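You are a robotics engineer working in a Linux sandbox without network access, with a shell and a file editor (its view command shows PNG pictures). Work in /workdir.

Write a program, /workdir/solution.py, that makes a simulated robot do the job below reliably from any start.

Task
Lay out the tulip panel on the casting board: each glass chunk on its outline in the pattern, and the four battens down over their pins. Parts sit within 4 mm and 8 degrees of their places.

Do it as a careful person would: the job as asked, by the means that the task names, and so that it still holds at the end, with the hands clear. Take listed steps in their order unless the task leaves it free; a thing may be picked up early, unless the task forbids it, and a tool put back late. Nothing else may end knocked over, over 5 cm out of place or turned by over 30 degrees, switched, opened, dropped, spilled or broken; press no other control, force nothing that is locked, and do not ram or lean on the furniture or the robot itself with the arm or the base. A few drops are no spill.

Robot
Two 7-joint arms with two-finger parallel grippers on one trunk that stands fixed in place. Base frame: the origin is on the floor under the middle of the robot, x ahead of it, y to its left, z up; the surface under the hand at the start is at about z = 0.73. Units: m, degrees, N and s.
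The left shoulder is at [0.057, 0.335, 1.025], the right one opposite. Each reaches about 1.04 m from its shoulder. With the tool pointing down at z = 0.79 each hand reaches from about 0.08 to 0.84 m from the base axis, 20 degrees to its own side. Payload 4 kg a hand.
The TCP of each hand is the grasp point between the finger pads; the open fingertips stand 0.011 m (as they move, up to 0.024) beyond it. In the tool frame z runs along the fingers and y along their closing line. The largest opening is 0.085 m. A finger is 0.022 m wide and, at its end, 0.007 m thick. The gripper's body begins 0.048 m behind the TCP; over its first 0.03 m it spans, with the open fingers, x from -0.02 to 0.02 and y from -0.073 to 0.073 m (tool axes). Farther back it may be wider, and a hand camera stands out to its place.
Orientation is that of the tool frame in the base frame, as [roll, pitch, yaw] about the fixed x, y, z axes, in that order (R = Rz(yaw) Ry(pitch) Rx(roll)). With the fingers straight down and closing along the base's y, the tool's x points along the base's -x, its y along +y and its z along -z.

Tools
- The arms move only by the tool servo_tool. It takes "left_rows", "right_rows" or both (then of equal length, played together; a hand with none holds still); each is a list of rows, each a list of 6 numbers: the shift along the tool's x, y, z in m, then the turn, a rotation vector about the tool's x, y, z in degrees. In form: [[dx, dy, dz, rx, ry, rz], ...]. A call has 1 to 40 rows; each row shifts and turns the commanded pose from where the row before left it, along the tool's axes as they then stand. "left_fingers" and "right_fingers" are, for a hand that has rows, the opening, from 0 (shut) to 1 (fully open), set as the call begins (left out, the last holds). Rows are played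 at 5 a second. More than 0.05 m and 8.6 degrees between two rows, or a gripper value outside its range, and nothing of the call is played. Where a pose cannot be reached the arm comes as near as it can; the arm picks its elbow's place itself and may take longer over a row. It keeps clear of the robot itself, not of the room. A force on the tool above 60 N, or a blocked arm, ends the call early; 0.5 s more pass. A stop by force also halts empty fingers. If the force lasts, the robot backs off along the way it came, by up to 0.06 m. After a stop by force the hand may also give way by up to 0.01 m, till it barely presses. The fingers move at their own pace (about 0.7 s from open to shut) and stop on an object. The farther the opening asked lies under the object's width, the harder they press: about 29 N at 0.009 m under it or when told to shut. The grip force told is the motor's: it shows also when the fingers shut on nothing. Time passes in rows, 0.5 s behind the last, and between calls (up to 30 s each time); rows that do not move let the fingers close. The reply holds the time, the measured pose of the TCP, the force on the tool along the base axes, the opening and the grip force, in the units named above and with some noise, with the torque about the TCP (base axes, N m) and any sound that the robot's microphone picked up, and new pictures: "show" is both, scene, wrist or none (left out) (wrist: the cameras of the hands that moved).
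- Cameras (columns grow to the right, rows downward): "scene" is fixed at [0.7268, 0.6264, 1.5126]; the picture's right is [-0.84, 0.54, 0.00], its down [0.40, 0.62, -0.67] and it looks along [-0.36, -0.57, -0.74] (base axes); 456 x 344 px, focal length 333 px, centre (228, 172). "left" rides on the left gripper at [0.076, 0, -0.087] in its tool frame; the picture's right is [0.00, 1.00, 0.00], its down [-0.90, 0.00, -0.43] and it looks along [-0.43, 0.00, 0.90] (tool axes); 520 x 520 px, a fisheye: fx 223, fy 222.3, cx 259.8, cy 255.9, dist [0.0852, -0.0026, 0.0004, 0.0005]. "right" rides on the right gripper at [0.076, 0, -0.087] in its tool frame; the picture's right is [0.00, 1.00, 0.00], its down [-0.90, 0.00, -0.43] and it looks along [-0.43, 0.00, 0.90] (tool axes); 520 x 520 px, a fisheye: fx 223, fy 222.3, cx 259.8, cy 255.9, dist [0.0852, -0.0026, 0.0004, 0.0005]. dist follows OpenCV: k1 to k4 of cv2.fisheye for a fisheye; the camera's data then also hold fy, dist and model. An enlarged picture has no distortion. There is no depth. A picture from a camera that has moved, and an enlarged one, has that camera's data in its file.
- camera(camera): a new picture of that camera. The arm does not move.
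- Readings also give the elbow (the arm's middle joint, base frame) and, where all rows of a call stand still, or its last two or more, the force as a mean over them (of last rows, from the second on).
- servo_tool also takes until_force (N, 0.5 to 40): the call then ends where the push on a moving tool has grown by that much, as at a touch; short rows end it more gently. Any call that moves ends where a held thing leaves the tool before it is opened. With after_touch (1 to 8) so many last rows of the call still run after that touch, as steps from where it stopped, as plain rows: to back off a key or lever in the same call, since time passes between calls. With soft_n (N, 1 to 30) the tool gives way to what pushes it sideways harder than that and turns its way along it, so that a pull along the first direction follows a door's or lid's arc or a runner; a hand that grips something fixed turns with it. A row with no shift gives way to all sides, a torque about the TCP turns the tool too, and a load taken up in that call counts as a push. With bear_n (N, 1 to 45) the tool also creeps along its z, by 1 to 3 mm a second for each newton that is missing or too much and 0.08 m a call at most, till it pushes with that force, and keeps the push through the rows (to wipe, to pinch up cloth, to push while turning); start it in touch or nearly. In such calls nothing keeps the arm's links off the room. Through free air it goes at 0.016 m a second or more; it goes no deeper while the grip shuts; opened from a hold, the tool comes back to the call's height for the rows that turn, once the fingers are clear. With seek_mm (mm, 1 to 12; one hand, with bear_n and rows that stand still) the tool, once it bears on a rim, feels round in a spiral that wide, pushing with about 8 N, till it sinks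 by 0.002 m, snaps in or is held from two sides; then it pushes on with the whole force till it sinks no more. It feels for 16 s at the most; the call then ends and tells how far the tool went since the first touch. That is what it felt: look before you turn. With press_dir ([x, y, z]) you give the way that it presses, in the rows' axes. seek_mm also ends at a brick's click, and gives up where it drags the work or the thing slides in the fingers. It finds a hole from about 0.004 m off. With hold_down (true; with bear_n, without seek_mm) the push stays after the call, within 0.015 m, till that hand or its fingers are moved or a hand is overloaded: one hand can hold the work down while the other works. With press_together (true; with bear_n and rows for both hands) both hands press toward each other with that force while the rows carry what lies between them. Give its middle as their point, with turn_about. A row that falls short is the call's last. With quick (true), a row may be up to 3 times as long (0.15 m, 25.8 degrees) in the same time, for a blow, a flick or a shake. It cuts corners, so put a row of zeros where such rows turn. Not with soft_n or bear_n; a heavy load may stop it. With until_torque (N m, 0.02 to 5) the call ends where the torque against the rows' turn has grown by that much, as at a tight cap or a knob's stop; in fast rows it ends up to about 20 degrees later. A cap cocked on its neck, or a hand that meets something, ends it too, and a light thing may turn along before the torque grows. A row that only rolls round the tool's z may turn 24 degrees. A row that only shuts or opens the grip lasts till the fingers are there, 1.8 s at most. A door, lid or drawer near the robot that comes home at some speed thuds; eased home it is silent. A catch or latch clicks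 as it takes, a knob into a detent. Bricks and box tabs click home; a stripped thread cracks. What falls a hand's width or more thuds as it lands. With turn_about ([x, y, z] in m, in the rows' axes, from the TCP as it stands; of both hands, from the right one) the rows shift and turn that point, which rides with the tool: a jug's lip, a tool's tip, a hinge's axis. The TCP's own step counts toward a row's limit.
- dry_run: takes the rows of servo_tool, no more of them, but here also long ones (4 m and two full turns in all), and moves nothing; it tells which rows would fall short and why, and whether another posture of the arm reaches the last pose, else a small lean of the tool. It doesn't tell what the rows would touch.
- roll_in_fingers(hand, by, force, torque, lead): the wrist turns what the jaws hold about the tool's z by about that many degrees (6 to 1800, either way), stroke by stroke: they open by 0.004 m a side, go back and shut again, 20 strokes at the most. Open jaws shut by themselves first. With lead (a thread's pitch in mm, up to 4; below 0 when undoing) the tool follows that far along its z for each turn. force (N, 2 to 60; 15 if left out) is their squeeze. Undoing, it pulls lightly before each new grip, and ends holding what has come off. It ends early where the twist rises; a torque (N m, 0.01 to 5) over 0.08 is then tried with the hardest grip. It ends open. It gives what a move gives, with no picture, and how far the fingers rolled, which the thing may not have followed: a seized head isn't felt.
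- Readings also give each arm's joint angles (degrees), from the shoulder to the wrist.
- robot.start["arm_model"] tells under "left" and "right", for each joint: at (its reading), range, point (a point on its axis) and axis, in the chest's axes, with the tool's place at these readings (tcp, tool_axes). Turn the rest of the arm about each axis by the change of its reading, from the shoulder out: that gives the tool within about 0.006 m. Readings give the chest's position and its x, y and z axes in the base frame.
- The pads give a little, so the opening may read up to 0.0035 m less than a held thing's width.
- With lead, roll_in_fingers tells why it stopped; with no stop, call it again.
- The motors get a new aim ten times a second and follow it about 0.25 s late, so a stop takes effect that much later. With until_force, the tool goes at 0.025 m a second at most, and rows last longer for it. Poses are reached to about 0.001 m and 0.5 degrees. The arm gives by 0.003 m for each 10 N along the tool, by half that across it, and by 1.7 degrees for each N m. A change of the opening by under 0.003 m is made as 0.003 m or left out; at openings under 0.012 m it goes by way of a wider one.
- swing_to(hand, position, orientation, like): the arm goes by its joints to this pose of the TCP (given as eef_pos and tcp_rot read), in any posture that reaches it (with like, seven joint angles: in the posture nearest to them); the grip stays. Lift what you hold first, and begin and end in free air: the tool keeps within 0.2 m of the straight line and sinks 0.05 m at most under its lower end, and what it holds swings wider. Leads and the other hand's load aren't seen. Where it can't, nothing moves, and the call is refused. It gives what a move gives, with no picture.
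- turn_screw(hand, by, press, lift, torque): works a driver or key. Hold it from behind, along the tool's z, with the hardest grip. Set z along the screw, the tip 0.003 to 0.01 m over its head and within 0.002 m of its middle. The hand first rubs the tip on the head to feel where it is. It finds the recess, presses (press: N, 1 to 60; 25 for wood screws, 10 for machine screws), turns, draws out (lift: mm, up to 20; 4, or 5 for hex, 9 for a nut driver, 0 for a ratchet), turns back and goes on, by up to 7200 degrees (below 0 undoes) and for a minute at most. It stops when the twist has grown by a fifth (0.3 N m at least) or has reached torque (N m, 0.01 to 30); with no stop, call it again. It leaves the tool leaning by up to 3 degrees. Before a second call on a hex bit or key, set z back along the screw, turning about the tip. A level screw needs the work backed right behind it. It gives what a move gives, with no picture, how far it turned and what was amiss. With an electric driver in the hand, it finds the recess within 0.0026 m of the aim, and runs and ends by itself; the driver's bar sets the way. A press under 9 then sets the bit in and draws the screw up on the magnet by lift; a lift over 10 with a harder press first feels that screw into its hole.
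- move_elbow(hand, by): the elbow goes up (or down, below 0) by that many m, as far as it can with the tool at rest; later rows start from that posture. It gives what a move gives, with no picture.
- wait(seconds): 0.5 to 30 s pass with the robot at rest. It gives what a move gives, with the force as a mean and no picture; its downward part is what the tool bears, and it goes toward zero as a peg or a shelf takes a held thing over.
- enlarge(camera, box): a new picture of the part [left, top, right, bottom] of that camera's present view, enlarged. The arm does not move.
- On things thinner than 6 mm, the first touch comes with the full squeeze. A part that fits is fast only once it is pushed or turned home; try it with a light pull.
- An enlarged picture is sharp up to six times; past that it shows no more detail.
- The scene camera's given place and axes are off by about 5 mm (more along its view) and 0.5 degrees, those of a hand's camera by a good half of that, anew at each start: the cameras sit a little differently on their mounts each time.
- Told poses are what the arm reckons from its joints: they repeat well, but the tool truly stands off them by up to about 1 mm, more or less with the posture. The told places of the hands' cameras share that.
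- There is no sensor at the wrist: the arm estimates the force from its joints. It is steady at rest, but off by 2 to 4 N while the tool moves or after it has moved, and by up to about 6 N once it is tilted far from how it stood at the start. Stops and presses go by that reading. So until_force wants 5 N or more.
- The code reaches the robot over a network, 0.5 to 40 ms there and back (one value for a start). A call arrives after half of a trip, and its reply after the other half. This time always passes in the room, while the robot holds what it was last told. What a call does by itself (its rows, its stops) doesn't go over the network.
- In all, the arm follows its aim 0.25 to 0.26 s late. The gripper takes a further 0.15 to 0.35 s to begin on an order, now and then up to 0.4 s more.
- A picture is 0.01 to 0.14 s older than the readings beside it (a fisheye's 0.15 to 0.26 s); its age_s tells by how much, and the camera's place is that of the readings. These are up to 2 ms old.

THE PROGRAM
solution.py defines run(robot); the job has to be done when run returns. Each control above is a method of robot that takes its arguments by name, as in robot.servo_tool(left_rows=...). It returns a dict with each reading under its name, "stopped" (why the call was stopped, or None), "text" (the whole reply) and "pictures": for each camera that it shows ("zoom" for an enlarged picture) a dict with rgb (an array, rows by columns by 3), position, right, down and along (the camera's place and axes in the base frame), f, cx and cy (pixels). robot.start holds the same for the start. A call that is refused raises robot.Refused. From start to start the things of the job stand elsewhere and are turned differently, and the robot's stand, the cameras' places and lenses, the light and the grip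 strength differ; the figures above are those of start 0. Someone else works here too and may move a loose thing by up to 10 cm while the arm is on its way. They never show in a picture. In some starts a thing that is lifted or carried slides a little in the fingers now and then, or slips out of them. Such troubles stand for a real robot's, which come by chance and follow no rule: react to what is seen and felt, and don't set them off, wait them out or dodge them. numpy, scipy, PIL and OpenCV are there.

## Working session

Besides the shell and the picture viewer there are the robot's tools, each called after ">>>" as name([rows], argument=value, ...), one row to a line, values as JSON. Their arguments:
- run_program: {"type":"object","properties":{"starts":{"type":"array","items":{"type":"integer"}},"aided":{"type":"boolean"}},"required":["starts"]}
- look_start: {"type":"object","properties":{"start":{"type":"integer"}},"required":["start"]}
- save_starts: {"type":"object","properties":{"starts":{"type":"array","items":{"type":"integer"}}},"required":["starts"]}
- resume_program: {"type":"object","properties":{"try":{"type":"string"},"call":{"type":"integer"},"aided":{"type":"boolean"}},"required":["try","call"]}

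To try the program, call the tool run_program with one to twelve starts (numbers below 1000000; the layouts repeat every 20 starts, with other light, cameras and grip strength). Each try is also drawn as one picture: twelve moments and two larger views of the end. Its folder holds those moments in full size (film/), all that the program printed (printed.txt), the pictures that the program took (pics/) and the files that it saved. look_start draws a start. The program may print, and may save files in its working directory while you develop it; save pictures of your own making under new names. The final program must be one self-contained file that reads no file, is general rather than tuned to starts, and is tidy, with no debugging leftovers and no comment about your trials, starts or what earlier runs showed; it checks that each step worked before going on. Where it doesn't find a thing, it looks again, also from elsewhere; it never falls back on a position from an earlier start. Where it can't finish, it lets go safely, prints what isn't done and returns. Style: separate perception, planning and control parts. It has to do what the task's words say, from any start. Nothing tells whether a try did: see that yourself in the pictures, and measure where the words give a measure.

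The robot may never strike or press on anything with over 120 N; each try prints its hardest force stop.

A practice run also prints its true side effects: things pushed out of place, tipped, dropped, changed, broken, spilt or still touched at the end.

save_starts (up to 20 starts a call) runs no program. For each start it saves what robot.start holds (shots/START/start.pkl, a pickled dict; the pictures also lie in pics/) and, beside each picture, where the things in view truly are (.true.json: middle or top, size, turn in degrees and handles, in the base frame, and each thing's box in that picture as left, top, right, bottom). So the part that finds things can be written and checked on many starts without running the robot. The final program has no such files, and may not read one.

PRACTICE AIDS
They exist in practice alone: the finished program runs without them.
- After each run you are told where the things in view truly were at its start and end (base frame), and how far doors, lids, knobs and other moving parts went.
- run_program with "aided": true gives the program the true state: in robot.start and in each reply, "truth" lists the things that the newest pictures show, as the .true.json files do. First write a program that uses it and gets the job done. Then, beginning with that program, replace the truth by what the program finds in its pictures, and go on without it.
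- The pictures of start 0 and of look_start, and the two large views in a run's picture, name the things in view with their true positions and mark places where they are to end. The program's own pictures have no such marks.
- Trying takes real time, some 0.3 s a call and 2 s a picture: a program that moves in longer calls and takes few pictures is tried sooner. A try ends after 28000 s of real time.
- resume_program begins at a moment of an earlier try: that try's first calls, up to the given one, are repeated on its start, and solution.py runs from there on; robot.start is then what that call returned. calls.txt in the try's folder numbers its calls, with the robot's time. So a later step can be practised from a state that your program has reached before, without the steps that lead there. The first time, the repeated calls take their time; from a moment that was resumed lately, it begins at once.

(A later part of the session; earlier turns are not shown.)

View /workdir/view/m_scene_0.png

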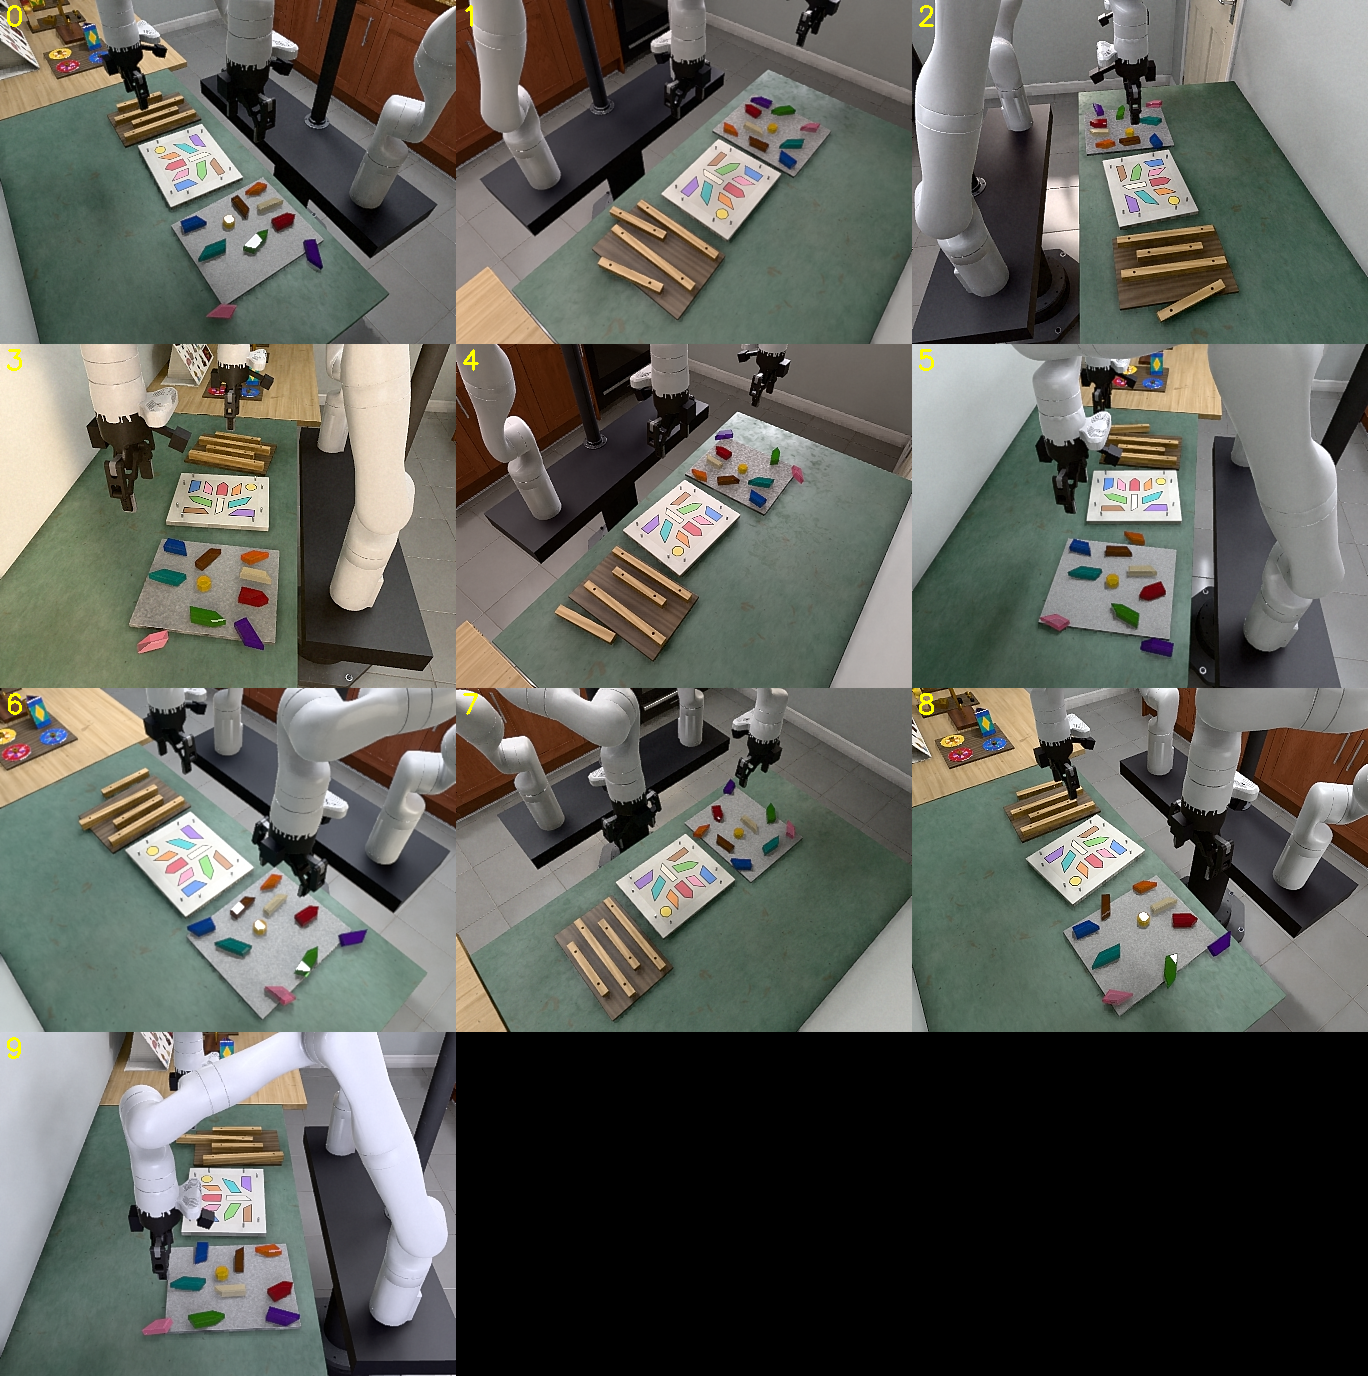

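View /workdir/view/m_right_0.png

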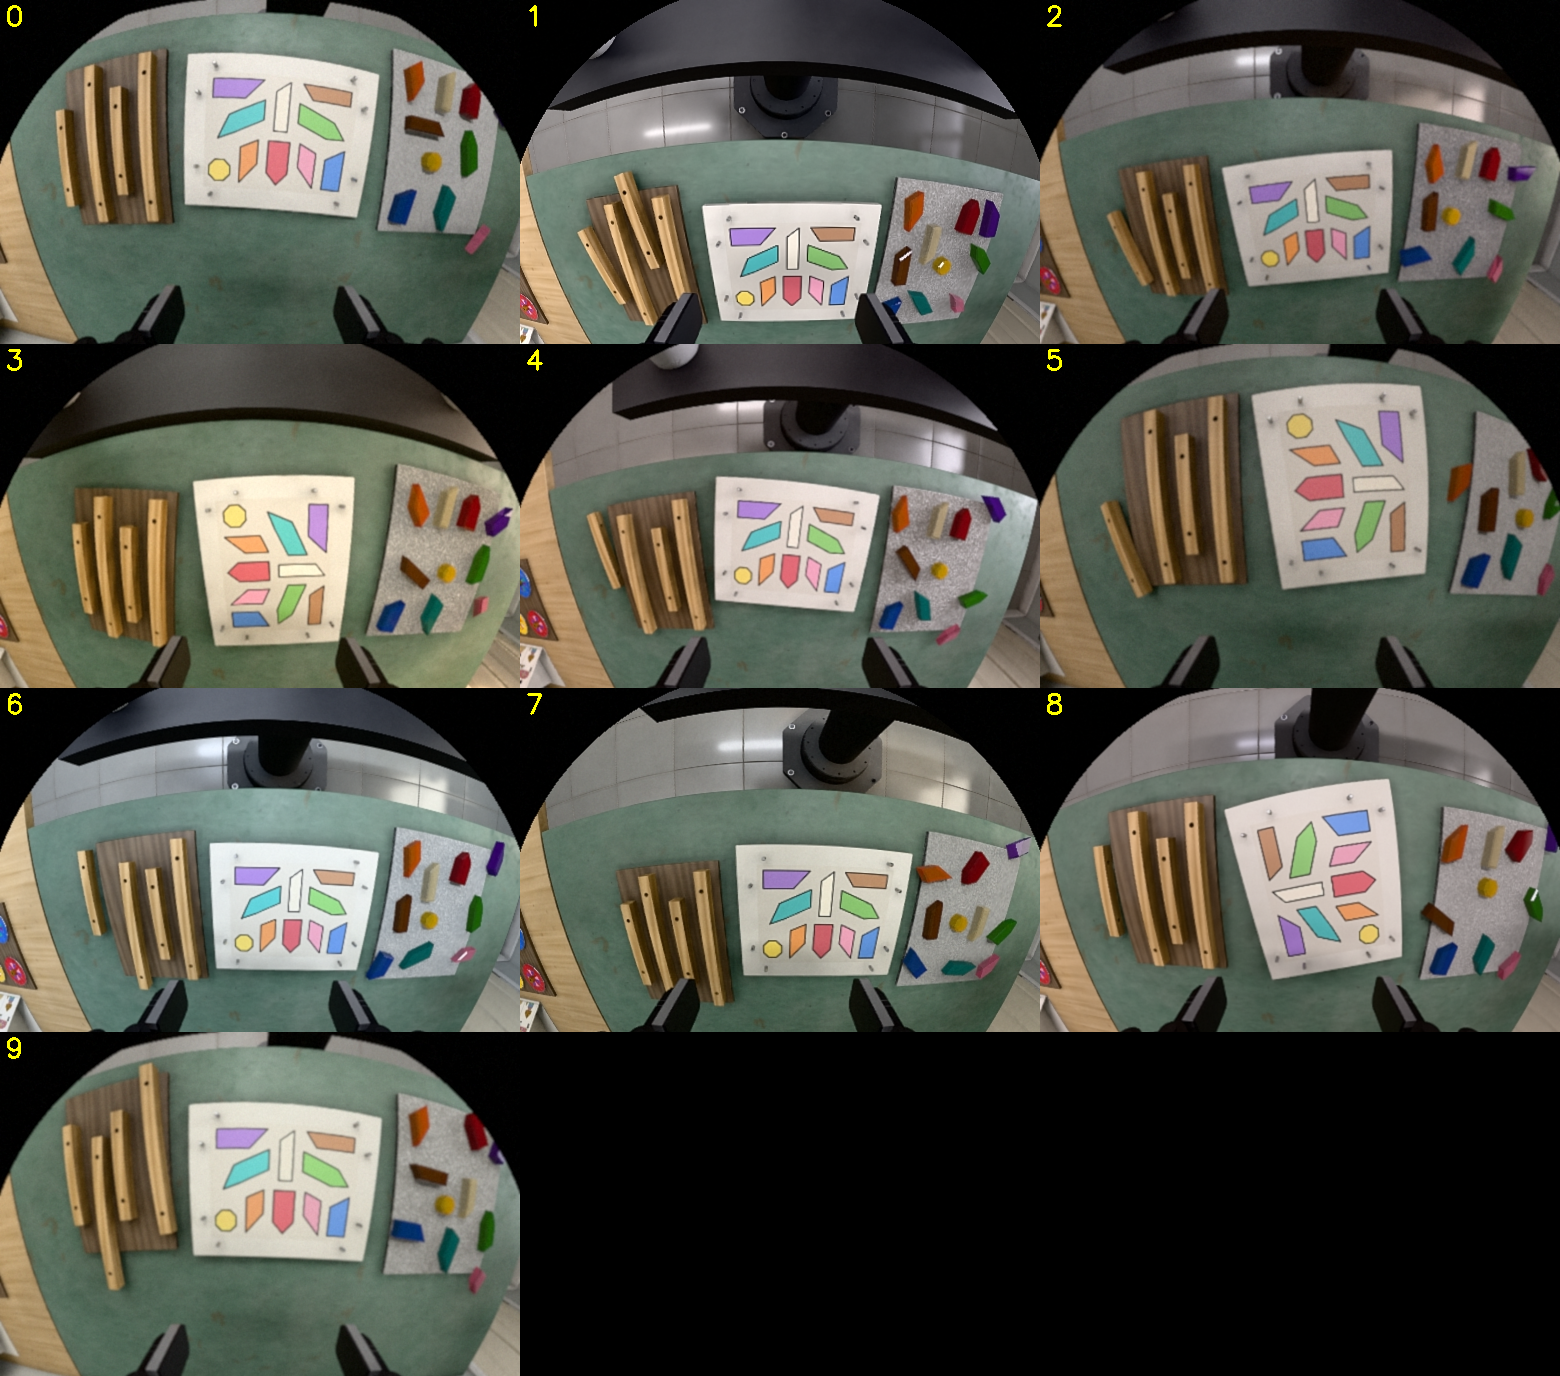

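View /workdir/view/m_left_0.png

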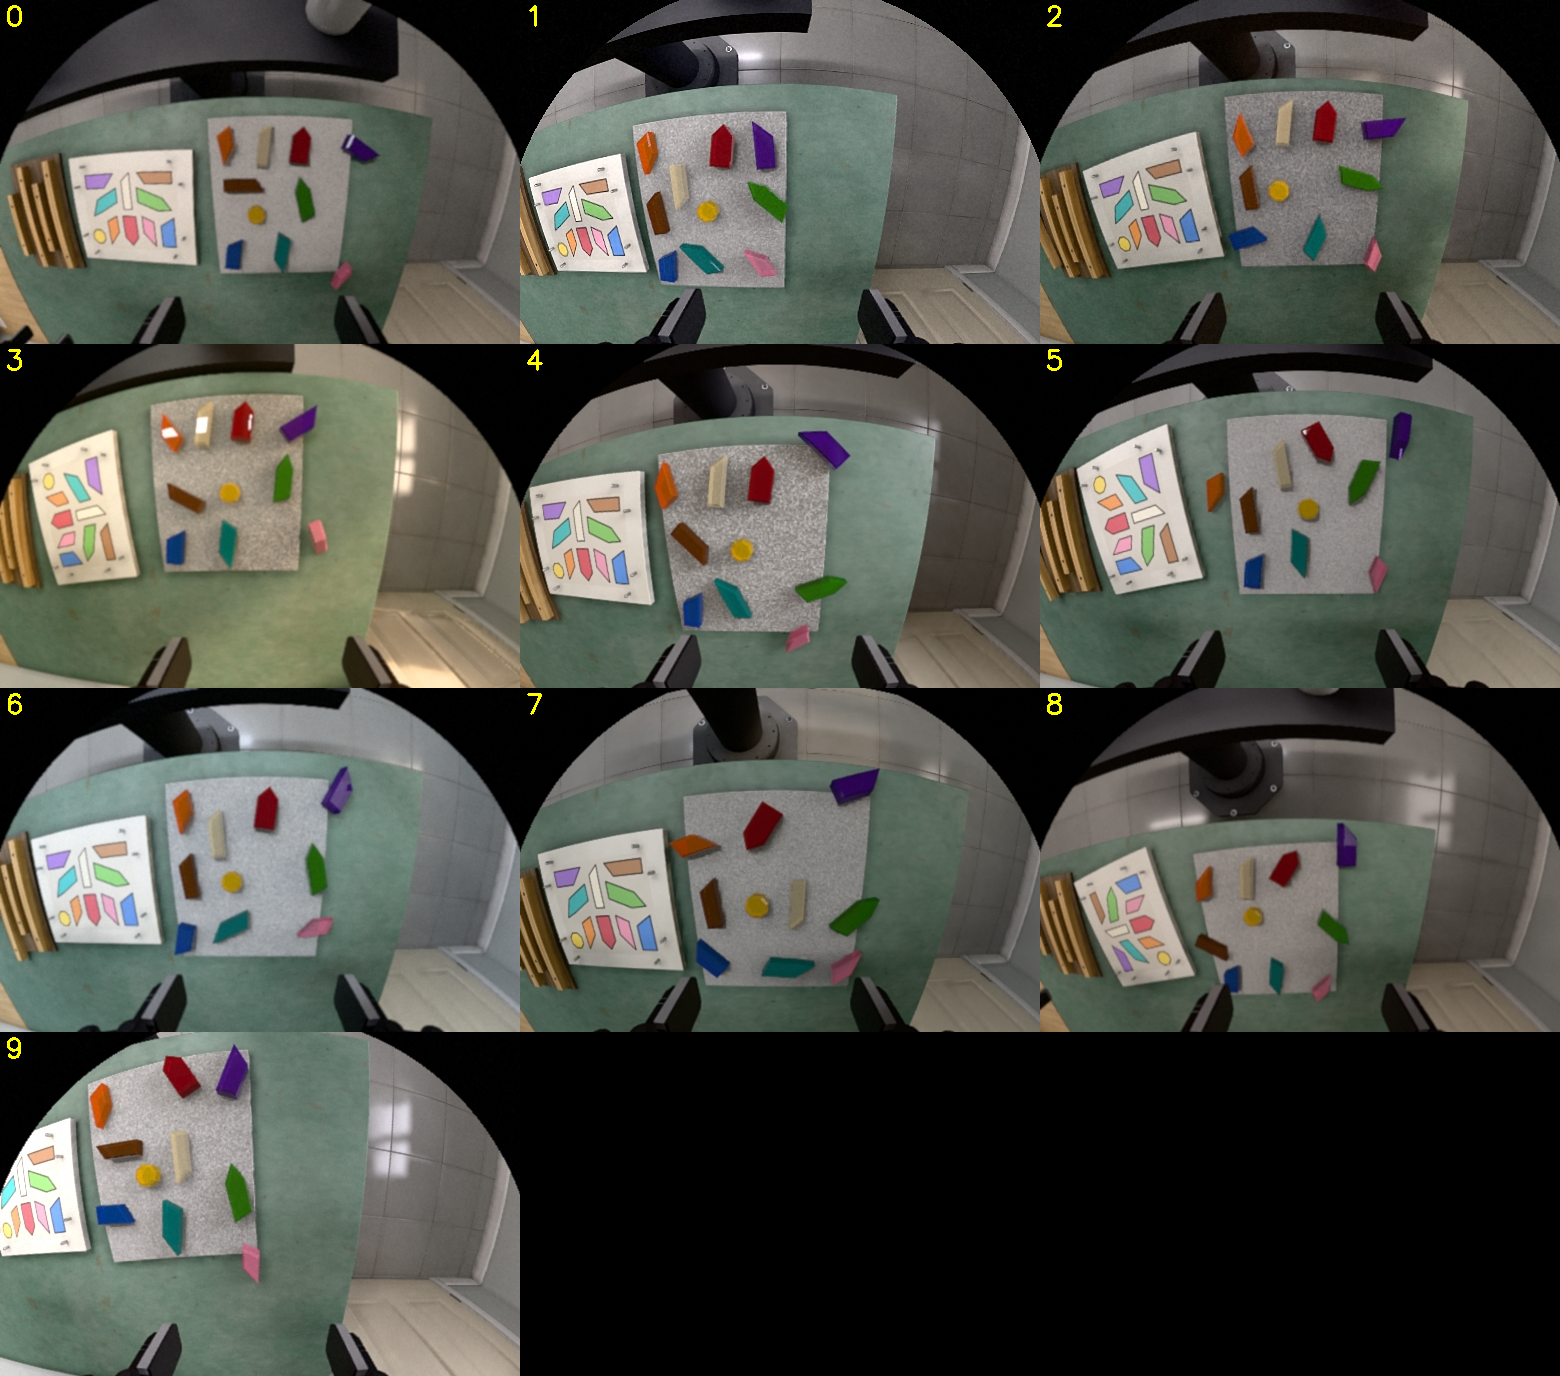

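View /workdir/view/m_scene_1.png

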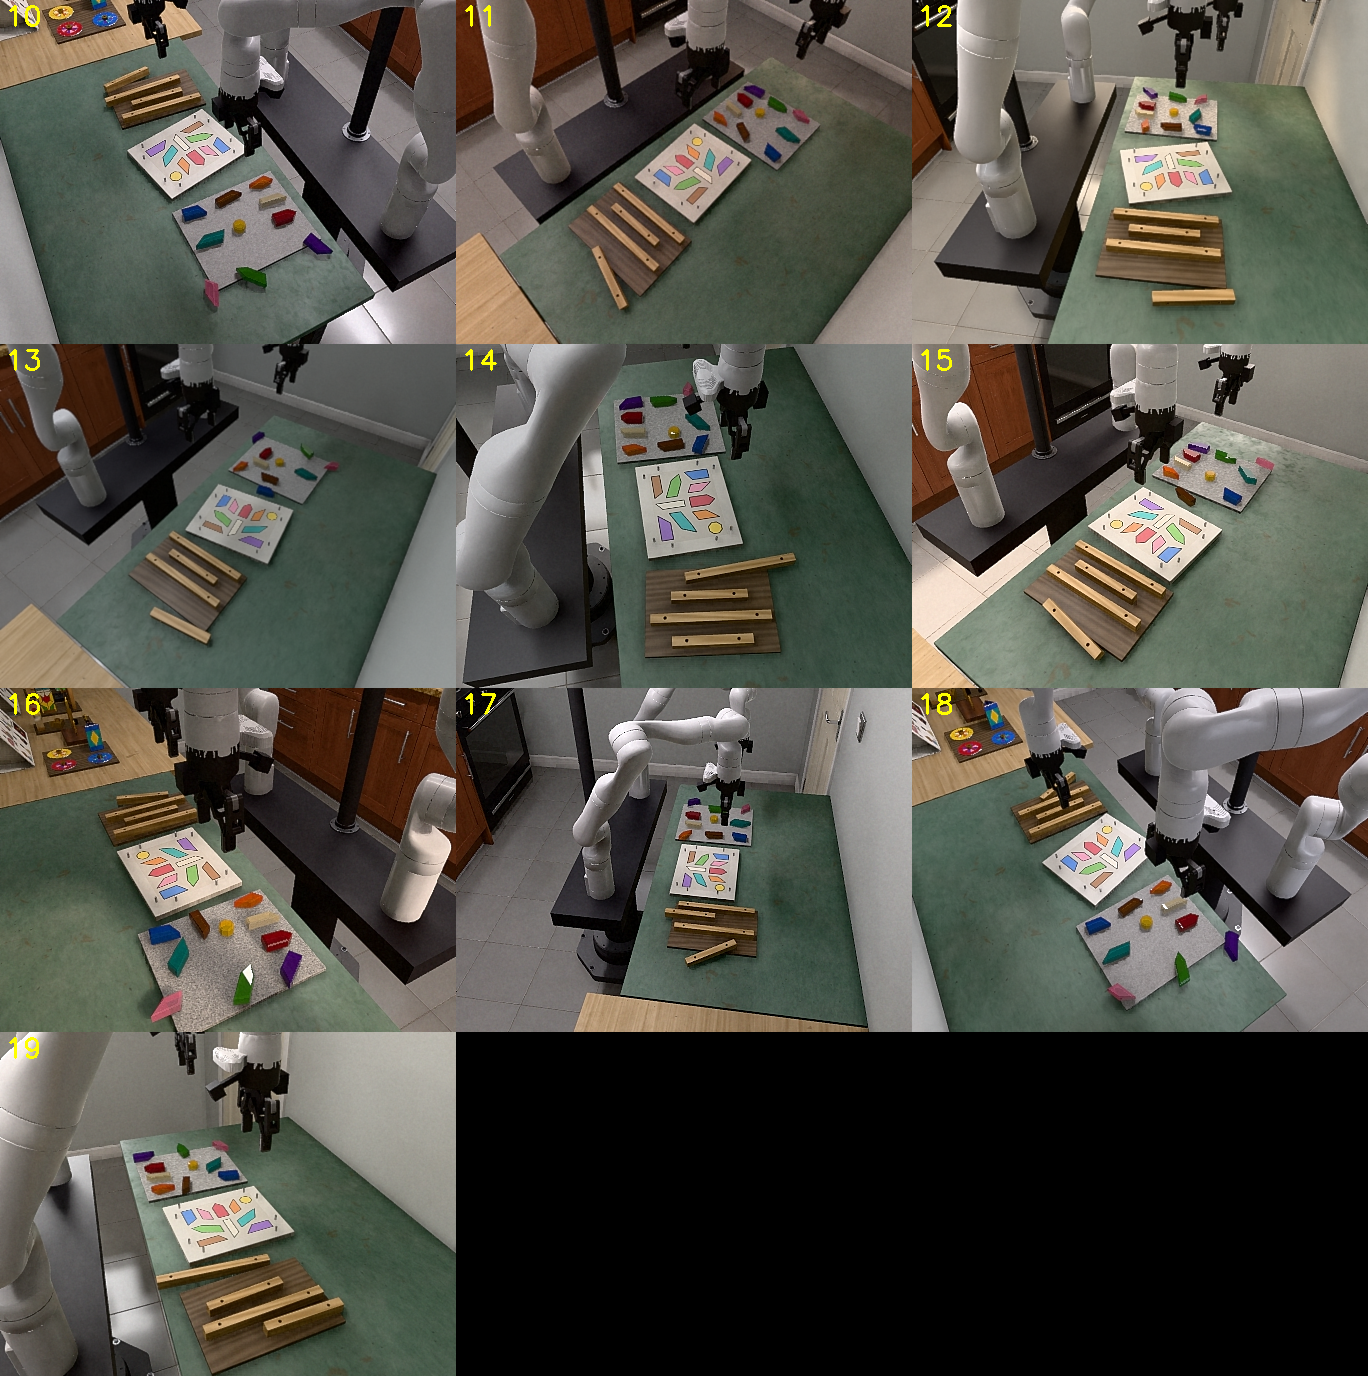

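>>> look_start(start=4)

```text
time: 0.0
left_eef_pos: [0.4821, 0.2514, 1.005]
left_tcp_rot: [180.0, 0.0, -179.9]
left_ft_force: [0.0, 0.0, 0.0]
left_torque: [0.0, 0.0, 0.0]
left_grip_width: 0.0852
left_gripper_force: 0.0
left_joint angles: [-30.2, 32.7, -65.7, 90.2, 30.3, 77.0, 140.9]
left_elbow: [0.2471, 0.45, 1.382]
right_eef_pos: [0.4393, -0.1363, 1.0657]
right_tcp_rot: [180.0, 0.0, -180.0]
right_ft_force: [0.0, 0.0, 0.0]
right_torque: [0.0, 0.0, 0.0]
right_grip_width: 0.0852
right_gripper_force: 0.0
right_joint angles: [-0.8, 20.4, -40.0, 82.9, 13.1, 81.4, 140.6]
right_elbow: [0.203, -0.3391, 1.421]
chest position: [-0.0001, 0.0001, 1.0246]
chest axes: [[1.0, 0.0004, 0.0], [-0.0004, 1.0, 0.0], [0.0, 0.0, 1.0]]
pictures: runs/002_start4/pics/000_scene.png, runs/002_start4/pics/000_right.png, runs/002_start4/pics/000_left.png
```

```bash
cd /workdir && python3 - <<'E'
import json,collections
S=collections.defaultdict(set)
for s in range(20):
    for cam in ['scene','left','right']:
        for t in json.load(open(f'shots/{s}/pics/000_{cam}.true.json'))['things']:
            S[t['name']].add(tuple(t['size']))
for k,v in S.items(): print(k,v)
import pickle
for s in range(20):
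    d=pickle.load(open(f'shots/{s}/start.pkl','rb'))
    p=d['pictures']['left']; q=d['pictures']['right']; sc=d['pictures']['scene']
    print(s,p['f'],p['fy'],p['cx'],p['cy'],p['dist'],q['f'],q['cx'],sc['f'],sc['position'],sc['rgb'].shape, p['position']-d['left_eef_pos'],p['along'])
E
cat > solution.py <<'E'
import numpy as np, pickle, os, sys, time
from scipy.spatial.transform import Rotation as Rot

LOG=[]
def pose(r,h):
    return np.array(r[h+'_eef_pos']), Rot.from_euler('xyz',r[h+'_tcp_rot'],degrees=True)
def down(yaw,pitch=0):
    return Rot.from_euler('z',yaw,degrees=True)*Rot.from_euler('xyz',[180,0,180],degrees=True)*Rot.from_euler('y',pitch,degrees=True)
def run(robot):
    print(os.getcwd(), sys.version, os.listdir('.'), os.path.exists('/workdir/dev'))
    cmd={h:pose(robot.start,h) for h in ('left','right')}
    def keep(tag,r):
        LOG.append((tag,r)); return r
    def move(h,p,R,**kw):
        p0,R0=cmd[h]; p=np.array(p,float)
        rv=(R0.inv()*R).as_rotvec()
        n=int(max(1,np.ceil(np.linalg.norm(p-p0)/0.045),np.ceil(np.degrees(np.linalg.norm(rv))/8)))
        rows=[]
        for i in range(n):
            Ri=R0*Rot.from_rotvec(rv*i/n)
            rows.append(list(Ri.inv().apply((p-p0)/n))+list(np.degrees(rv/n)))
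        t=time.time()
        r=robot.servo_tool(**{h+'_rows':rows},**kw)
        cmd[h]=(p,R)
        pm,Rm=pose(r,h)
        print('move',h,p,'err mm',np.round((pm-p)*1000,1),'deg',np.round((Rm*R.inv()).as_rotvec(degrees=True),2),r['stopped'],r['time'],r[h+'_joint angles'],round(time.time()-t,2))
        return keep('move',r)
    T={t['name']:t for t in robot.start['truth']} if isinstance(robot.start['truth'],list) else robot.start['truth']
    print(T)
    keep('start',robot.start)
    bx,by=0.429,-0.07
    r=move('right',[bx+0.03,by,0.93],down(0),show='wrist')
    print(r['text'])
    t=time.time()
    r=keep('zoom',robot.enlarge(camera='right',box=[110,20,410,320])); print(r['text'],time.time()-t)
    print({k:(v if k!='rgb' else v.shape) for k,v in r['pictures']['zoom'].items()})
    r=move('right',[bx+0.10,by,0.95],down(0,25.5),show='wrist')
    keep('zoom',robot.enlarge(camera='right',box=[100,100,420,420]))
    r=move('right',[bx+0.06,by,0.90],down(0),show='wrist')
    for box in ([90,30,270,210],[250,30,430,210],[90,150,270,330],[250,150,430,330]):
        r=keep('zoom',robot.enlarge(camera='right',box=box))
        print({k:(v if k!='rgb' else v.shape) for k,v in r['pictures']['zoom'].items()})
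    r=move('right',[0.48,-0.35,0.92],down(0),show='wrist')
    keep('zoom',robot.enlarge(camera='right',box=[110,20,410,320]))
    keep('zoom',robot.enlarge(camera='right',box=[260,20,400,160]))
    r=move('left',[0.48,0.26,0.92],down(0),show='wrist')
    keep('zoom',robot.enlarge(camera='left',box=[110,20,410,320]))
    r=move('left',[0.33,0.38,0.84],down(0),show='wrist',left_fingers=0.4)
    keep('zoom',robot.enlarge(camera='left',box=[160,130,360,330]))
    r=move('left',[0.58,0.38,0.84],down(0),show='wrist',left_fingers=0.0)
    keep('zoom',robot.enlarge(camera='left',box=[160,130,360,330]))
    r=move('left',[0.58,0.38,0.94],down(0),show='both',left_fingers=1.0)
    r=keep('dry',robot.dry_run(left_rows=[[0,0,0,0,0,170]])); print(r)
    r=keep('dry',robot.dry_run(left_rows=[[0,0,0,0,0,-170]])); print(r)
    pickle.dump(LOG,open('log.pkl','wb'))
E
```

```text
casting board {(0.288, 0.236, 0.034)}
long batten {(0.264, 0.02, 0.024)}
short batten {(0.172, 0.02, 0.024)}
red glass chunk {(0.032, 0.066, 0.022)}
pink glass chunk {(0.026, 0.066, 0.022)}
orange glass chunk {(0.026, 0.066, 0.022)}
cream glass chunk {(0.02, 0.075, 0.022)}
green glass chunk {(0.073, 0.048, 0.022)}
teal glass chunk {(0.067, 0.06, 0.022)}
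yellow glass chunk {(0.032, 0.032, 0.022)}
blue glass chunk {(0.03, 0.064, 0.022)}
brown glass chunk {(0.074, 0.023, 0.022)}
purple glass chunk {(0.074, 0.029, 0.022)}
felt board {(0.262, 0.315, 0.01)}
0 223.0 222.3 259.8 255.9 [ 0.0852 -0.0026  0.0004  0.0005] 223.0 259.8 333.3 [0.7268 0.6264 1.5126] (344, 456, 3) [-0.0773 -0.0003  0.0864] [ 4.319e-01  8.000e-04 -9.019e-01]
1 223.0 222.3 259.8 255.9 [ 0.0852 -0.0026  0.0004  0.0005] 223.0 259.8 337.9 [ 0.8007 -0.5362  1.5542] (344, 456, 3) [-0.0775  0.0002  0.0862] [ 0.4324 -0.0012 -0.9017]
2 223.0 222.3 259.8 255.9 [ 0.0852 -0.0026  0.0004  0.0005] 223.0 259.8 338.4 [ 0.3732 -0.8023  1.5082] (344, 456, 3) [-0.0773 -0.0004  0.0865] [ 4.315e-01  6.000e-04 -9.021e-01]
3 223.0 222.3 259.8 255.9 [ 0.0852 -0.0026  0.0004  0.0005] 223.0 259.8 361.3 [0.2673 0.8609 1.4255] (344, 456, 3) [-0.0761  0.0009  0.0862] [ 0.4312  0.0012 -0.9023]
4 223.0 222.3 259.8 255.9 [ 0.0852 -0.0026  0.0004  0.0005] 223.0 259.8 336.9 [ 0.8362 -0.629   1.5794] (344, 456, 3) [-0.0763  0.001   0.0866] [ 4.313e-01 -2.000e-04 -9.022e-01]
5 223.0 222.3 259.8 255.9 [ 0.0852 -0.0026  0.0004  0.0005] 223.0 259.8 345.9 [0.2944 0.723  1.5204] (344, 456, 3) [-0.0766  0.0007  0.0863] [ 0.4294  0.0017 -0.9031]
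6 223.0 222.3 259.8 255.9 [ 0.0852 -0.0026  0.0004  0.0005] 223.0 259.8 381.1 [0.8482 0.552  1.5868] (344, 456, 3) [-0.0768  0.0012  0.0861] [ 0.4323 -0.0015 -0.9017]
7 223.0 222.3 259.8 255.9 [ 0.0852 -0.0026  0.0004  0.0005] 223.0 259.8 330.3 [ 0.9207 -0.4708  1.65  ] (344, 456, 3) [-0.077  -0.0006  0.0862] [ 4.318e-01 -2.000e-04 -9.020e-01]
8 223.0 222.3 259.8 255.9 [ 0.0852 -0.0026  0.0004  0.0005] 223.0 259.8 340.5 [0.7737 0.5957 1.5452] (344, 456, 3) [-0.0769  0.0006  0.0862] [ 0.4329 -0.0011 -0.9014]
9 223.0 222.3 259.8 255.9 [ 0.0852 -0.0026  0.0004  0.0005] 223.0 259.8 472.6 [0.4347 0.9988 1.6815] (344, 456, 3) [-0.0761 -0.0009  0.0864] [ 0.4307 -0.0016 -0.9025]
10 223.0 222.3 259.8 255.9 [ 0.0852 -0.0026  0.0004  0.0005] 223.0 259.8 472.6 [0.7859 0.7459 1.8246] (344, 456, 3) [-0.0757 -0.0003  0.0866] [ 0.4301  0.0011 -0.9028]
11 223.0 222.3 259.8 255.9 [ 0.0852 -0.0026  0.0004  0.0005] 223.0 259.8 343.1 [ 0.7592 -0.4683  1.6297] (344, 456, 3) [-0.0776  0.      0.0865] [ 4.324e-01 -9.000e-04 -9.017e-01]
12 223.0 222.3 259.8 255.9 [ 0.0852 -0.0026  0.0004  0.0005] 223.0 259.8 352.5 [ 0.4471 -0.8701  1.4228] (344, 456, 3) [-0.0756  0.0009  0.0863] [ 4.308e-01 -1.000e-04 -9.024e-01]
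13 223.0 222.3 259.8 255.9 [ 0.0852 -0.0026  0.0004  0.0005] 223.0 259.8 315.7 [ 0.901  -0.6888  1.5548] (344, 456, 3) [-0.0771  0.      0.0863] [ 0.4287  0.0011 -0.9035]
14 223.0 222.3 259.8 255.9 [ 0.0852 -0.0026  0.0004  0.0005] 223.0 259.8 391.9 [ 0.3371 -0.6744  1.593 ] (344, 456, 3) [-0.0763  0.0008  0.0864] [ 0.4294  0.001  -0.9031]
15 223.0 222.3 259.8 255.9 [ 0.0852 -0.0026  0.0004  0.0005] 223.0 259.8 358.0 [ 0.8537 -0.6979  1.4348] (344, 456, 3) [-0.0766  0.0006  0.0865] [ 0.4289  0.0025 -0.9034]
16 223.0 222.3 259.8 255.9 [ 0.0852 -0.0026  0.0004  0.0005] 223.0 259.8 374.2 [0.6999 0.7002 1.382 ] (344, 456, 3) [-0.0761  0.0007  0.0849] [ 0.4296 -0.001  -0.903 ]
17 223.0 222.3 259.8 255.9 [ 0.0852 -0.0026  0.0004  0.0005] 223.0 259.8 472.6 [ 0.5307 -1.5103  1.9582] (344, 456, 3) [-0.0755  0.0002  0.0861] [ 0.4311 -0.0019 -0.9023]
18 223.0 222.3 259.8 255.9 [ 0.0852 -0.0026  0.0004  0.0005] 223.0 259.8 342.4 [0.7174 0.5812 1.5931] (344, 456, 3) [-0.0764 -0.0012  0.0871] [ 0.4299  0.0012 -0.9029]
19 223.0 222.3 259.8 255.9 [ 0.0852 -0.0026  0.0004  0.0005] 223.0 259.8 373.2 [ 0.2332 -0.7985  1.3693] (344, 456, 3) [-0.0758  0.0009  0.0863] [ 4.318e-01  4.000e-04 -9.020e-01]
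```

>>> run_program(starts=[0], aided=true)

```text
start 0: the program ran to its end; ended at 13 s after 21 calls; force stops 0; side effects: none; picture: runs/003_start0/film.png
truly, at the start (base frame, m): casting board middle [0.429, -0.07, 0.747], turned -94.0 degrees; long batten middle [0.427, -0.271, 0.752], turned 178.0 degrees; long batten middle [0.424, -0.371, 0.752], turned 178.0 degrees; short batten middle [0.425, -0.321, 0.752], turned 178.0 degrees; short batten middle [0.436, -0.44, 0.752], turned -3.0 degrees; red glass chunk middle [0.317, 0.274, 0.751], turned 83.0 degrees; pink glass chunk middle [0.587, 0.384, 0.746], turned -127.0 degrees; orange glass chunk middle [0.318, 0.145, 0.751], turned -79.0 degrees; cream glass chunk middle [0.317, 0.21, 0.751], turned -96.0 degrees; green glass chunk middle [0.416, 0.28, 0.751], turned 37.0 degrees; teal glass chunk middle [0.527, 0.245, 0.751], turned -34.0 degrees; yellow glass chunk middle [0.446, 0.195, 0.751], turned -83.0 degrees; blue glass chunk middle [0.528, 0.148, 0.751], turned -98.0 degrees; brown glass chunk middle [0.389, 0.174, 0.751], turned 90.0 degrees; purple glass chunk middle [0.321, 0.39, 0.748], turned -116.0 degrees; felt board middle [0.422, 0.243, 0.735], turned -89.0 degrees
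truly, at the end (base frame, m): casting board middle [0.429, -0.07, 0.747], turned -94.0 degrees; long batten middle [0.427, -0.271, 0.752], turned 178.0 degrees; long batten middle [0.424, -0.371, 0.752], turned 178.0 degrees; short batten middle [0.425, -0.321, 0.752], turned 178.0 degrees; short batten middle [0.436, -0.44, 0.752], turned -3.0 degrees; red glass chunk middle [0.317, 0.274, 0.751], turned 83.0 degrees; pink glass chunk middle [0.587, 0.384, 0.746], turned -127.0 degrees; orange glass chunk middle [0.318, 0.145, 0.751], turned -79.0 degrees; cream glass chunk middle [0.317, 0.21, 0.751], turned -96.0 degrees; green glass chunk middle [0.416, 0.28, 0.751], turned 37.0 degrees; teal glass chunk middle [0.527, 0.245, 0.751], turned -34.0 degrees; yellow glass chunk middle [0.446, 0.195, 0.751], turned -83.0 degrees; blue glass chunk middle [0.528, 0.148, 0.751], turned -98.0 degrees; brown glass chunk middle [0.389, 0.174, 0.751], turned 90.0 degrees; purple glass chunk middle [0.321, 0.39, 0.748], turned -116.0 degrees; batten board middle [0.424, -0.346, 0.735], turned -92.0 degrees
t': 0, 'foot_top_z': [0.73, 0.74]}], 'pictures': {}}
{'stopped': None, 'text': 'every row is in reach', 'every row is in reach': '', 'truth': [{'name': 'casting board', 'centre': [0.429, -0.07, 0.747], 'size': [0.288, 0.236, 0.034], 'yaw': -94.0, 'tilt': 0, 'foot_top_z': [0.73, 0.764]}, {'name': 'long batten', 'centre': [0.427, -0.271, 0.752], 'size': [0.264, 0.02, 0.024], 'yaw': 178.0, 'tilt': 0, 'foot_top_z': [0.74, 0.764]}, {'name': 'long batten', 'centre': [0.424, -0.371, 0.752], 'size': [0.264, 0.02, 0.024], 'yaw': 178.0, 'tilt': 0, 'foot_top_z': [0.74, 0.764]}, {'name': 'short batten', 'centre': [0.425, -0.321, 0.752], 'size': [0.172, 0.02, 0.024], 'yaw': 178.0, 'tilt':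 0, 'foot_top_z': [0.74, 0.764]}, {'name': 'short batten', 'centre': [0.436, -0.44, 0.752], 'size': [0.172, 0.02, 0.024], 'yaw': -3.0, 'tilt': 0, 'foot_top_z': [0.74, 0.764]}, {'name': 'red glass chunk', 'centre': [0.317, 0.274, 0.751], 'size': [0.032, 0.066, 0.022], 'yaw': 83.0, 'tilt': 0, 'foot_top_z': [0.74, 0.762]}, {'name': 'pink glass chunk', 'centre': [0.587, 0.384, 0.746], 'size': [0.026, 0.066, 0.022], 'yaw': -127.0, 'tilt': 30, 'foot_top_z': [0.73, 0.762]}, {'name': 'orange glass chunk', 'centre': [0.318, 0.145, 0.751], 'size': [0.026, 0.066, 0.022], 'yaw': -79.0, 'tilt': 0, 'foot_top_z': [0.74, 0.762]}, {'name': 'cream glass chunk', 'centre': [0.317, 0.21, 0.751], 'size': [0.02, 0.075, 0.022], 'yaw': -96.0, 'tilt': 0, 'foot_top_z': [0.74, 0.762]}, {'name': 'green glass chunk', 'centre': [0.416, 0.28, 0.751], 'size': [0.073, 0.048, 0.022], 'yaw': 37.0, 'tilt': 0, 'foot_top_z': [0.74, 0.762]}, {'name': 'teal glass chunk', 'centre': [0.527, 0.245, 0.751], 'size': [0.067, 0.06, 0.022], 'yaw': -34.0, 'tilt': 0, 'foot_top_z': [0.74, 0.762]}, {'name': 'yellow glass chunk', 'centre': [0.446, 0.195, 0.751], 'size': [0.032, 0.032, 0.022], 'yaw': -83.0, 'tilt': 0, 'foot_top_z': [0.74, 0.762]}, {'name': 'blue glass chunk', 'centre': [0.528, 0.148, 0.751], 'size': [0.03, 0.064, 0.022], 'yaw': -98.0, 'tilt': 0, 'foot_top_z': [0.74, 0.762]}, {'name': 'brown glass chunk', 'centre': [0.389, 0.174, 0.751], 'size': [0.074, 0.023, 0.022], 'yaw': 90.0, 'tilt': 0, 'foot_top_z': [0.74, 0.762]}, {'name': 'purple glass chunk', 'centre': [0.321, 0.39, 0.748], 'size': [0.074, 0.029, 0.022], 'yaw': -116.0, 'tilt': 11, 'foot_top_z': [0.73, 0.766]}, {'name': 'batten board', 'centre': [0.424, -0.346, 0.735], 'size': [0.2, 0.29, 0.01], 'yaw': -92.0, 'tilt': 0, 'foot_top_z': [0.73, 0.74]}], 'pictures':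 {}}
```

```bash
cd /workdir && ls -R runs/003_start0 | head -70; cut -c1-400 runs/003_start0/printed.txt; cat runs/003_start0/calls.txt | cut -c1-200
```

```text
runs/003_start0:
calls.txt
film
film.png
log.pkl
pics
printed.txt
solution.py

runs/003_start0/film:
00_0s.png
01_0s.png
02_7s.png
03_7s.png
04_7s.png
05_12s.png
06_12s.png
07_13s.png
08_13s.png
09_13s.png
10_13s.png
11_13s.png

runs/003_start0/pics:
000_left.json
000_left.png
000_right.json
000_right.png
000_scene.json
000_scene.png
001_right.json
001_right.png
002_zoom.json
002_zoom.png
003_right.json
003_right.png
004_zoom.json
004_zoom.png
005_right.json
005_right.png
006_zoom.json
006_zoom.png
007_zoom.json
007_zoom.png
008_zoom.json
008_zoom.png
009_zoom.json
009_zoom.png
010_right.json
010_right.png
012_zoom.json
012_zoom.png
013_zoom.json
013_zoom.png
014_left.json
014_left.png
015_zoom.json
015_zoom.png
016_left.json
016_left.png
017_zoom.json
017_zoom.png
018_left.json
018_left.png
019_zoom.json
019_zoom.png
021_left.json
021_left.png
021_scene.json
021_scene.png
/workdir/runs/003_start0 3.13.15 (main, Aug  5 2026, 12:25:43) [GCC 15.3.0] ['.link', 'solution.py', 'printed.txt', 'pics'] True
{'casting board': {'name': 'casting board', 'centre': [0.429, -0.07, 0.747], 'size': [0.288, 0.236, 0.034], 'yaw': -94.0, 'tilt': 0, 'foot_top_z': [0.73, 0.764]}, 'long batten': {'name': 'long batten', 'centre': [0.424, -0.371, 0.752], 'size': [0.264, 0.02, 0.024], 'yaw': 178.0, 'tilt': 0, 'foot_top_z': [0.74, 0.764]}, 'short batten': {'name': 'short batten', 'centre': [0.436, -0.44, 0.752], 'size
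move right [ 0.459 -0.07   0.93 ] err mm [-0.1  0.5 -0.2] deg [-0.1 -0.1 -0. ] None 1.2 [13.6, 32.4, -30.6, 89.9, 18.0, 62.7, 131.4] 2.37
time: 1.2
left_eef_pos: [0.4124, 0.2026, 1.0793]
left_tcp_rot: [179.9, 0.0, 179.9]
left_ft_force: [-0.1, 0.0, -0.3]
left_torque: [-0.02, -0.01, 0.01]
left_grip_width: 0.0853
left_gripper_force: 0.1
left_joint angles: [-28.8, 19.3, -66.5, 89.2, 17.8, 83.3, 141.4]
left_elbow: [0.1722, 0.4019, 1.424]
right_eef_pos: [0.4589, -0.0695, 0.9298]
right_tcp_rot: [-179.9, 0.1, -180.0]
right_ft_force: [1.2, 0.5, 1.3]
right_torque: [0.05, 0.15, 0.01]
right_grip_width: 0.0853
right_gripper_force: 0.0
right_joint angles: [13.6, 32.4, -30.6, 89.9, 18.0, 62.7, 131.4]
right_elbow: [0.278, -0.284, 1.3819]
right joints allow a turn about the tool's z of: [360.0, -80.0]
chest position: [-0.0001, -0.0002, 1.0247]
chest axes: [[1.0, 0.0, 0.0001], [0.0, 1.0, 0.0], [-0.0001, 0.0, 1.0]]
0.54 times; it has an f, cx and cy of its own 1.1550540924072266
{'position': array([ 0.3823, -0.0694,  1.0173]), 'right': array([-0.0015,  1.    , -0.001 ]), 'down': array([0.9017, 0.0017, 0.4324]), 'along': array([ 4.324e-01, -2.000e-04, -9.017e-01]), 'f': 121.2, 'cx': 259.8, 'cy': 259.8, 'age_s': 0.221, 'rgb': (520, 520, 3)}
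move right [ 0.529 -0.07   0.95 ] err mm [ 0.3 -0.1  0.5] deg [ 0.09  0.1  -0.04] None 2.9 [14.1, 57.9, -30.6, 41.1, 11.0, 106.7, 144.7] 3.07
move right [ 0.489 -0.07   0.9  ] err mm [-0.5 -0.7  0. ] deg [-0.1  0.1  0. ] None 4.3 [10.1, 38.9, -35.4, 86.9, 24.3, 62.2, 129.0] 2.81
{'position': array([ 0.4128, -0.0702,  0.9876]), 'right': array([-2.0e-04,  1.0e+00, -1.3e-03]), 'down': array([9.032e-01, 8.000e-04, 4.293e-01]), 'along': array([ 0.4293, -0.0011, -0.9032]), 'f': 235.6, 'cx': 505.1, 'cy': 505.1, 'age_s': 0.21, 'rgb': (520, 520, 3)}
{'position': array([ 0.4128, -0.0702,  0.9876]), 'right': array([-3.0e-04,  1.0e+00, -1.2e-03]), 'down': array([9.032e-01, 7.000e-04, 4.292e-01]), 'along': array([ 0.4292, -0.001 , -0.9032]), 'f': 235.9, 'cx': 14.0, 'cy': 505.7, 'age_s': 0.23, 'rgb': (520, 520, 3)}
{'position': array([ 0.4128, -0.0702,  0.9876]), 'right': array([-3.e-04,  1.e+00, -1.e-03]), 'down': array([9.033e-01, 7.000e-04, 4.292e-01]), 'along': array([ 4.292e-01, -8.000e-04, -9.033e-01]), 'f': 515.9, 'cx': 494.9, 'cy': 310.3, 'age_s': 0.227, 'rgb': (520, 520, 3)}
{'position': array([ 0.4129, -0.0702,  0.9877]), 'right': array([-3.e-04,  1.e+00, -7.e-04]), 'down': array([9.033e-01, 6.000e-04, 4.292e-01]), 'along': array([ 4.292e-01, -5.000e-04, -9.033e-01]), 'f': 515.0, 'cx': 23.9, 'cy': 310.3, 'age_s': 0.21, 'rgb': (520, 520, 3)}
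move right [ 0.48 -0.35  0.92] err mm [-0.3 -0.8  0.9] deg [ 0.1  0.2 -0. ] None 6.5 [-30.6, 28.7, -39.9, 101.2, 21.2, 58.0, 162.7] 2.85
move left [0.48 0.26 0.92] err mm [-0.4 -0.3 -0.3] deg [ 0.   0.1 -0.1] None 8.1 [-26.6, 35.2, -55.7, 100.1, 32.4, 62.5, 140.2] 2.81
move left [0.33 0.38 0.84] err mm [-1.1  0.4  0.3] deg [ 0.  -0.1  0.1] None 9.7 [-53.1, 28.1, -55.4, 133.3, 40.2, 36.8, 147.0] 2.35
move left [0.58 0.38 0.84] err mm [ 0.2 -0.9 -0.9] deg [-0.2  0.2  0.2] None 11.5 [-31.7, 51.1, -48.3, 85.8, 40.9, 62.1, 154.0] 3.5
move left [0.58 0.38 0.94] err mm [ 0.4  0.  -0.1] deg [0.2 0.  0.1] None 12.8 [-32.8, 44.1, -52.5, 78.3, 35.1, 74.4, 158.8] 2.86
{'stopped': None, 'text': 'left hand would fall short: row 1 (row 1: joint 6, 7 at its end (1 is at the shoulder); short by 0.002 m and 128.0 degrees; another posture of the arm reaches the last pose)', 'left hand would fall short': 'row 1 (row 1: joint 6, 7 at its end (1 is at the shoulder); short by 0.002 m and 128.0 degrees; another posture of the arm reaches the last pose)', 'truth': [{'name':
{'stopped': None, 'text': 'every row is in reach', 'every row is in reach': '', 'truth': [{'name': 'casting board', 'centre': [0.429, -0.07, 0.747], 'size': [0.288, 0.236, 0.034], 'yaw': -94.0, 'tilt': 0, 'foot_top_z': [0.73, 0.764]}, {'name': 'long batten', 'centre': [0.427, -0.271, 0.752], 'size': [0.264, 0.02, 0.024], 'yaw': 178.0, 'tilt': 0, 'foot_top_z': [0.74, 0.764]}, {'name': 'long batten'
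1 1.2 s servo_tool
2 1.2 s enlarge
3 2.9 s servo_tool
4 2.9 s enlarge
5 4.3 s servo_tool
6 4.3 s enlarge
7 4.3 s enlarge
8 4.4 s enlarge
9 4.4 s enlarge
10 6.5 s servo_tool
11 6.5 s enlarge
12 6.6 s enlarge
13 8.1 s servo_tool
14 8.2 s enlarge
15 9.7 s servo_tool
16 9.8 s enlarge
17 11.5 s servo_tool
18 11.6 s enlarge
19 12.8 s servo_tool
20 12.9 s dry_run
21 12.9 s dry_run
```

```bash
cd /workdir && cat > dev/tile.py <<'E'
import sys,cv2,numpy as np
out,cols=sys.argv[1],int(sys.argv[2])
ims=[]
for f in sys.argv[3:]:
    im=cv2.imread(f); im=cv2.resize(im,(520,520)) if im.shape[0]!=520 and im.shape[1]>520 else cv2.copyMakeBorder(im,0,520-im.shape[0],0,520-im.shape[1],0)
    cv2.putText(im,f.split('/')[-1][:-4],(4,514),0,0.5,(0,255,255),1); ims.append(im)
while len(ims)%cols: ims.append(np.zeros_like(ims[0]))
cv2.imwrite(out,np.vstack([np.hstack(ims[i:i+cols]) for i in range(0,len(ims),cols)]))
E
P=runs/003_start0/pics; python3 dev/tile.py view/a.png 3 $P/001_right.png $P/002_zoom.png $P/003_right.png $P/004_zoom.png $P/005_right.png $P/006_zoom.png $P/007_zoom.png $P/008_zoom.png $P/009_zoom.png;  python3 dev/tile.py view/b.png 3 $P/010_right.png $P/012_zoom.png $P/013_zoom.png $P/014_left.png $P/015_zoom.png $P/016_left.png $P/017_zoom.png $P/018_left.png $P/019_zoom.png
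```

```text
(no output)
```

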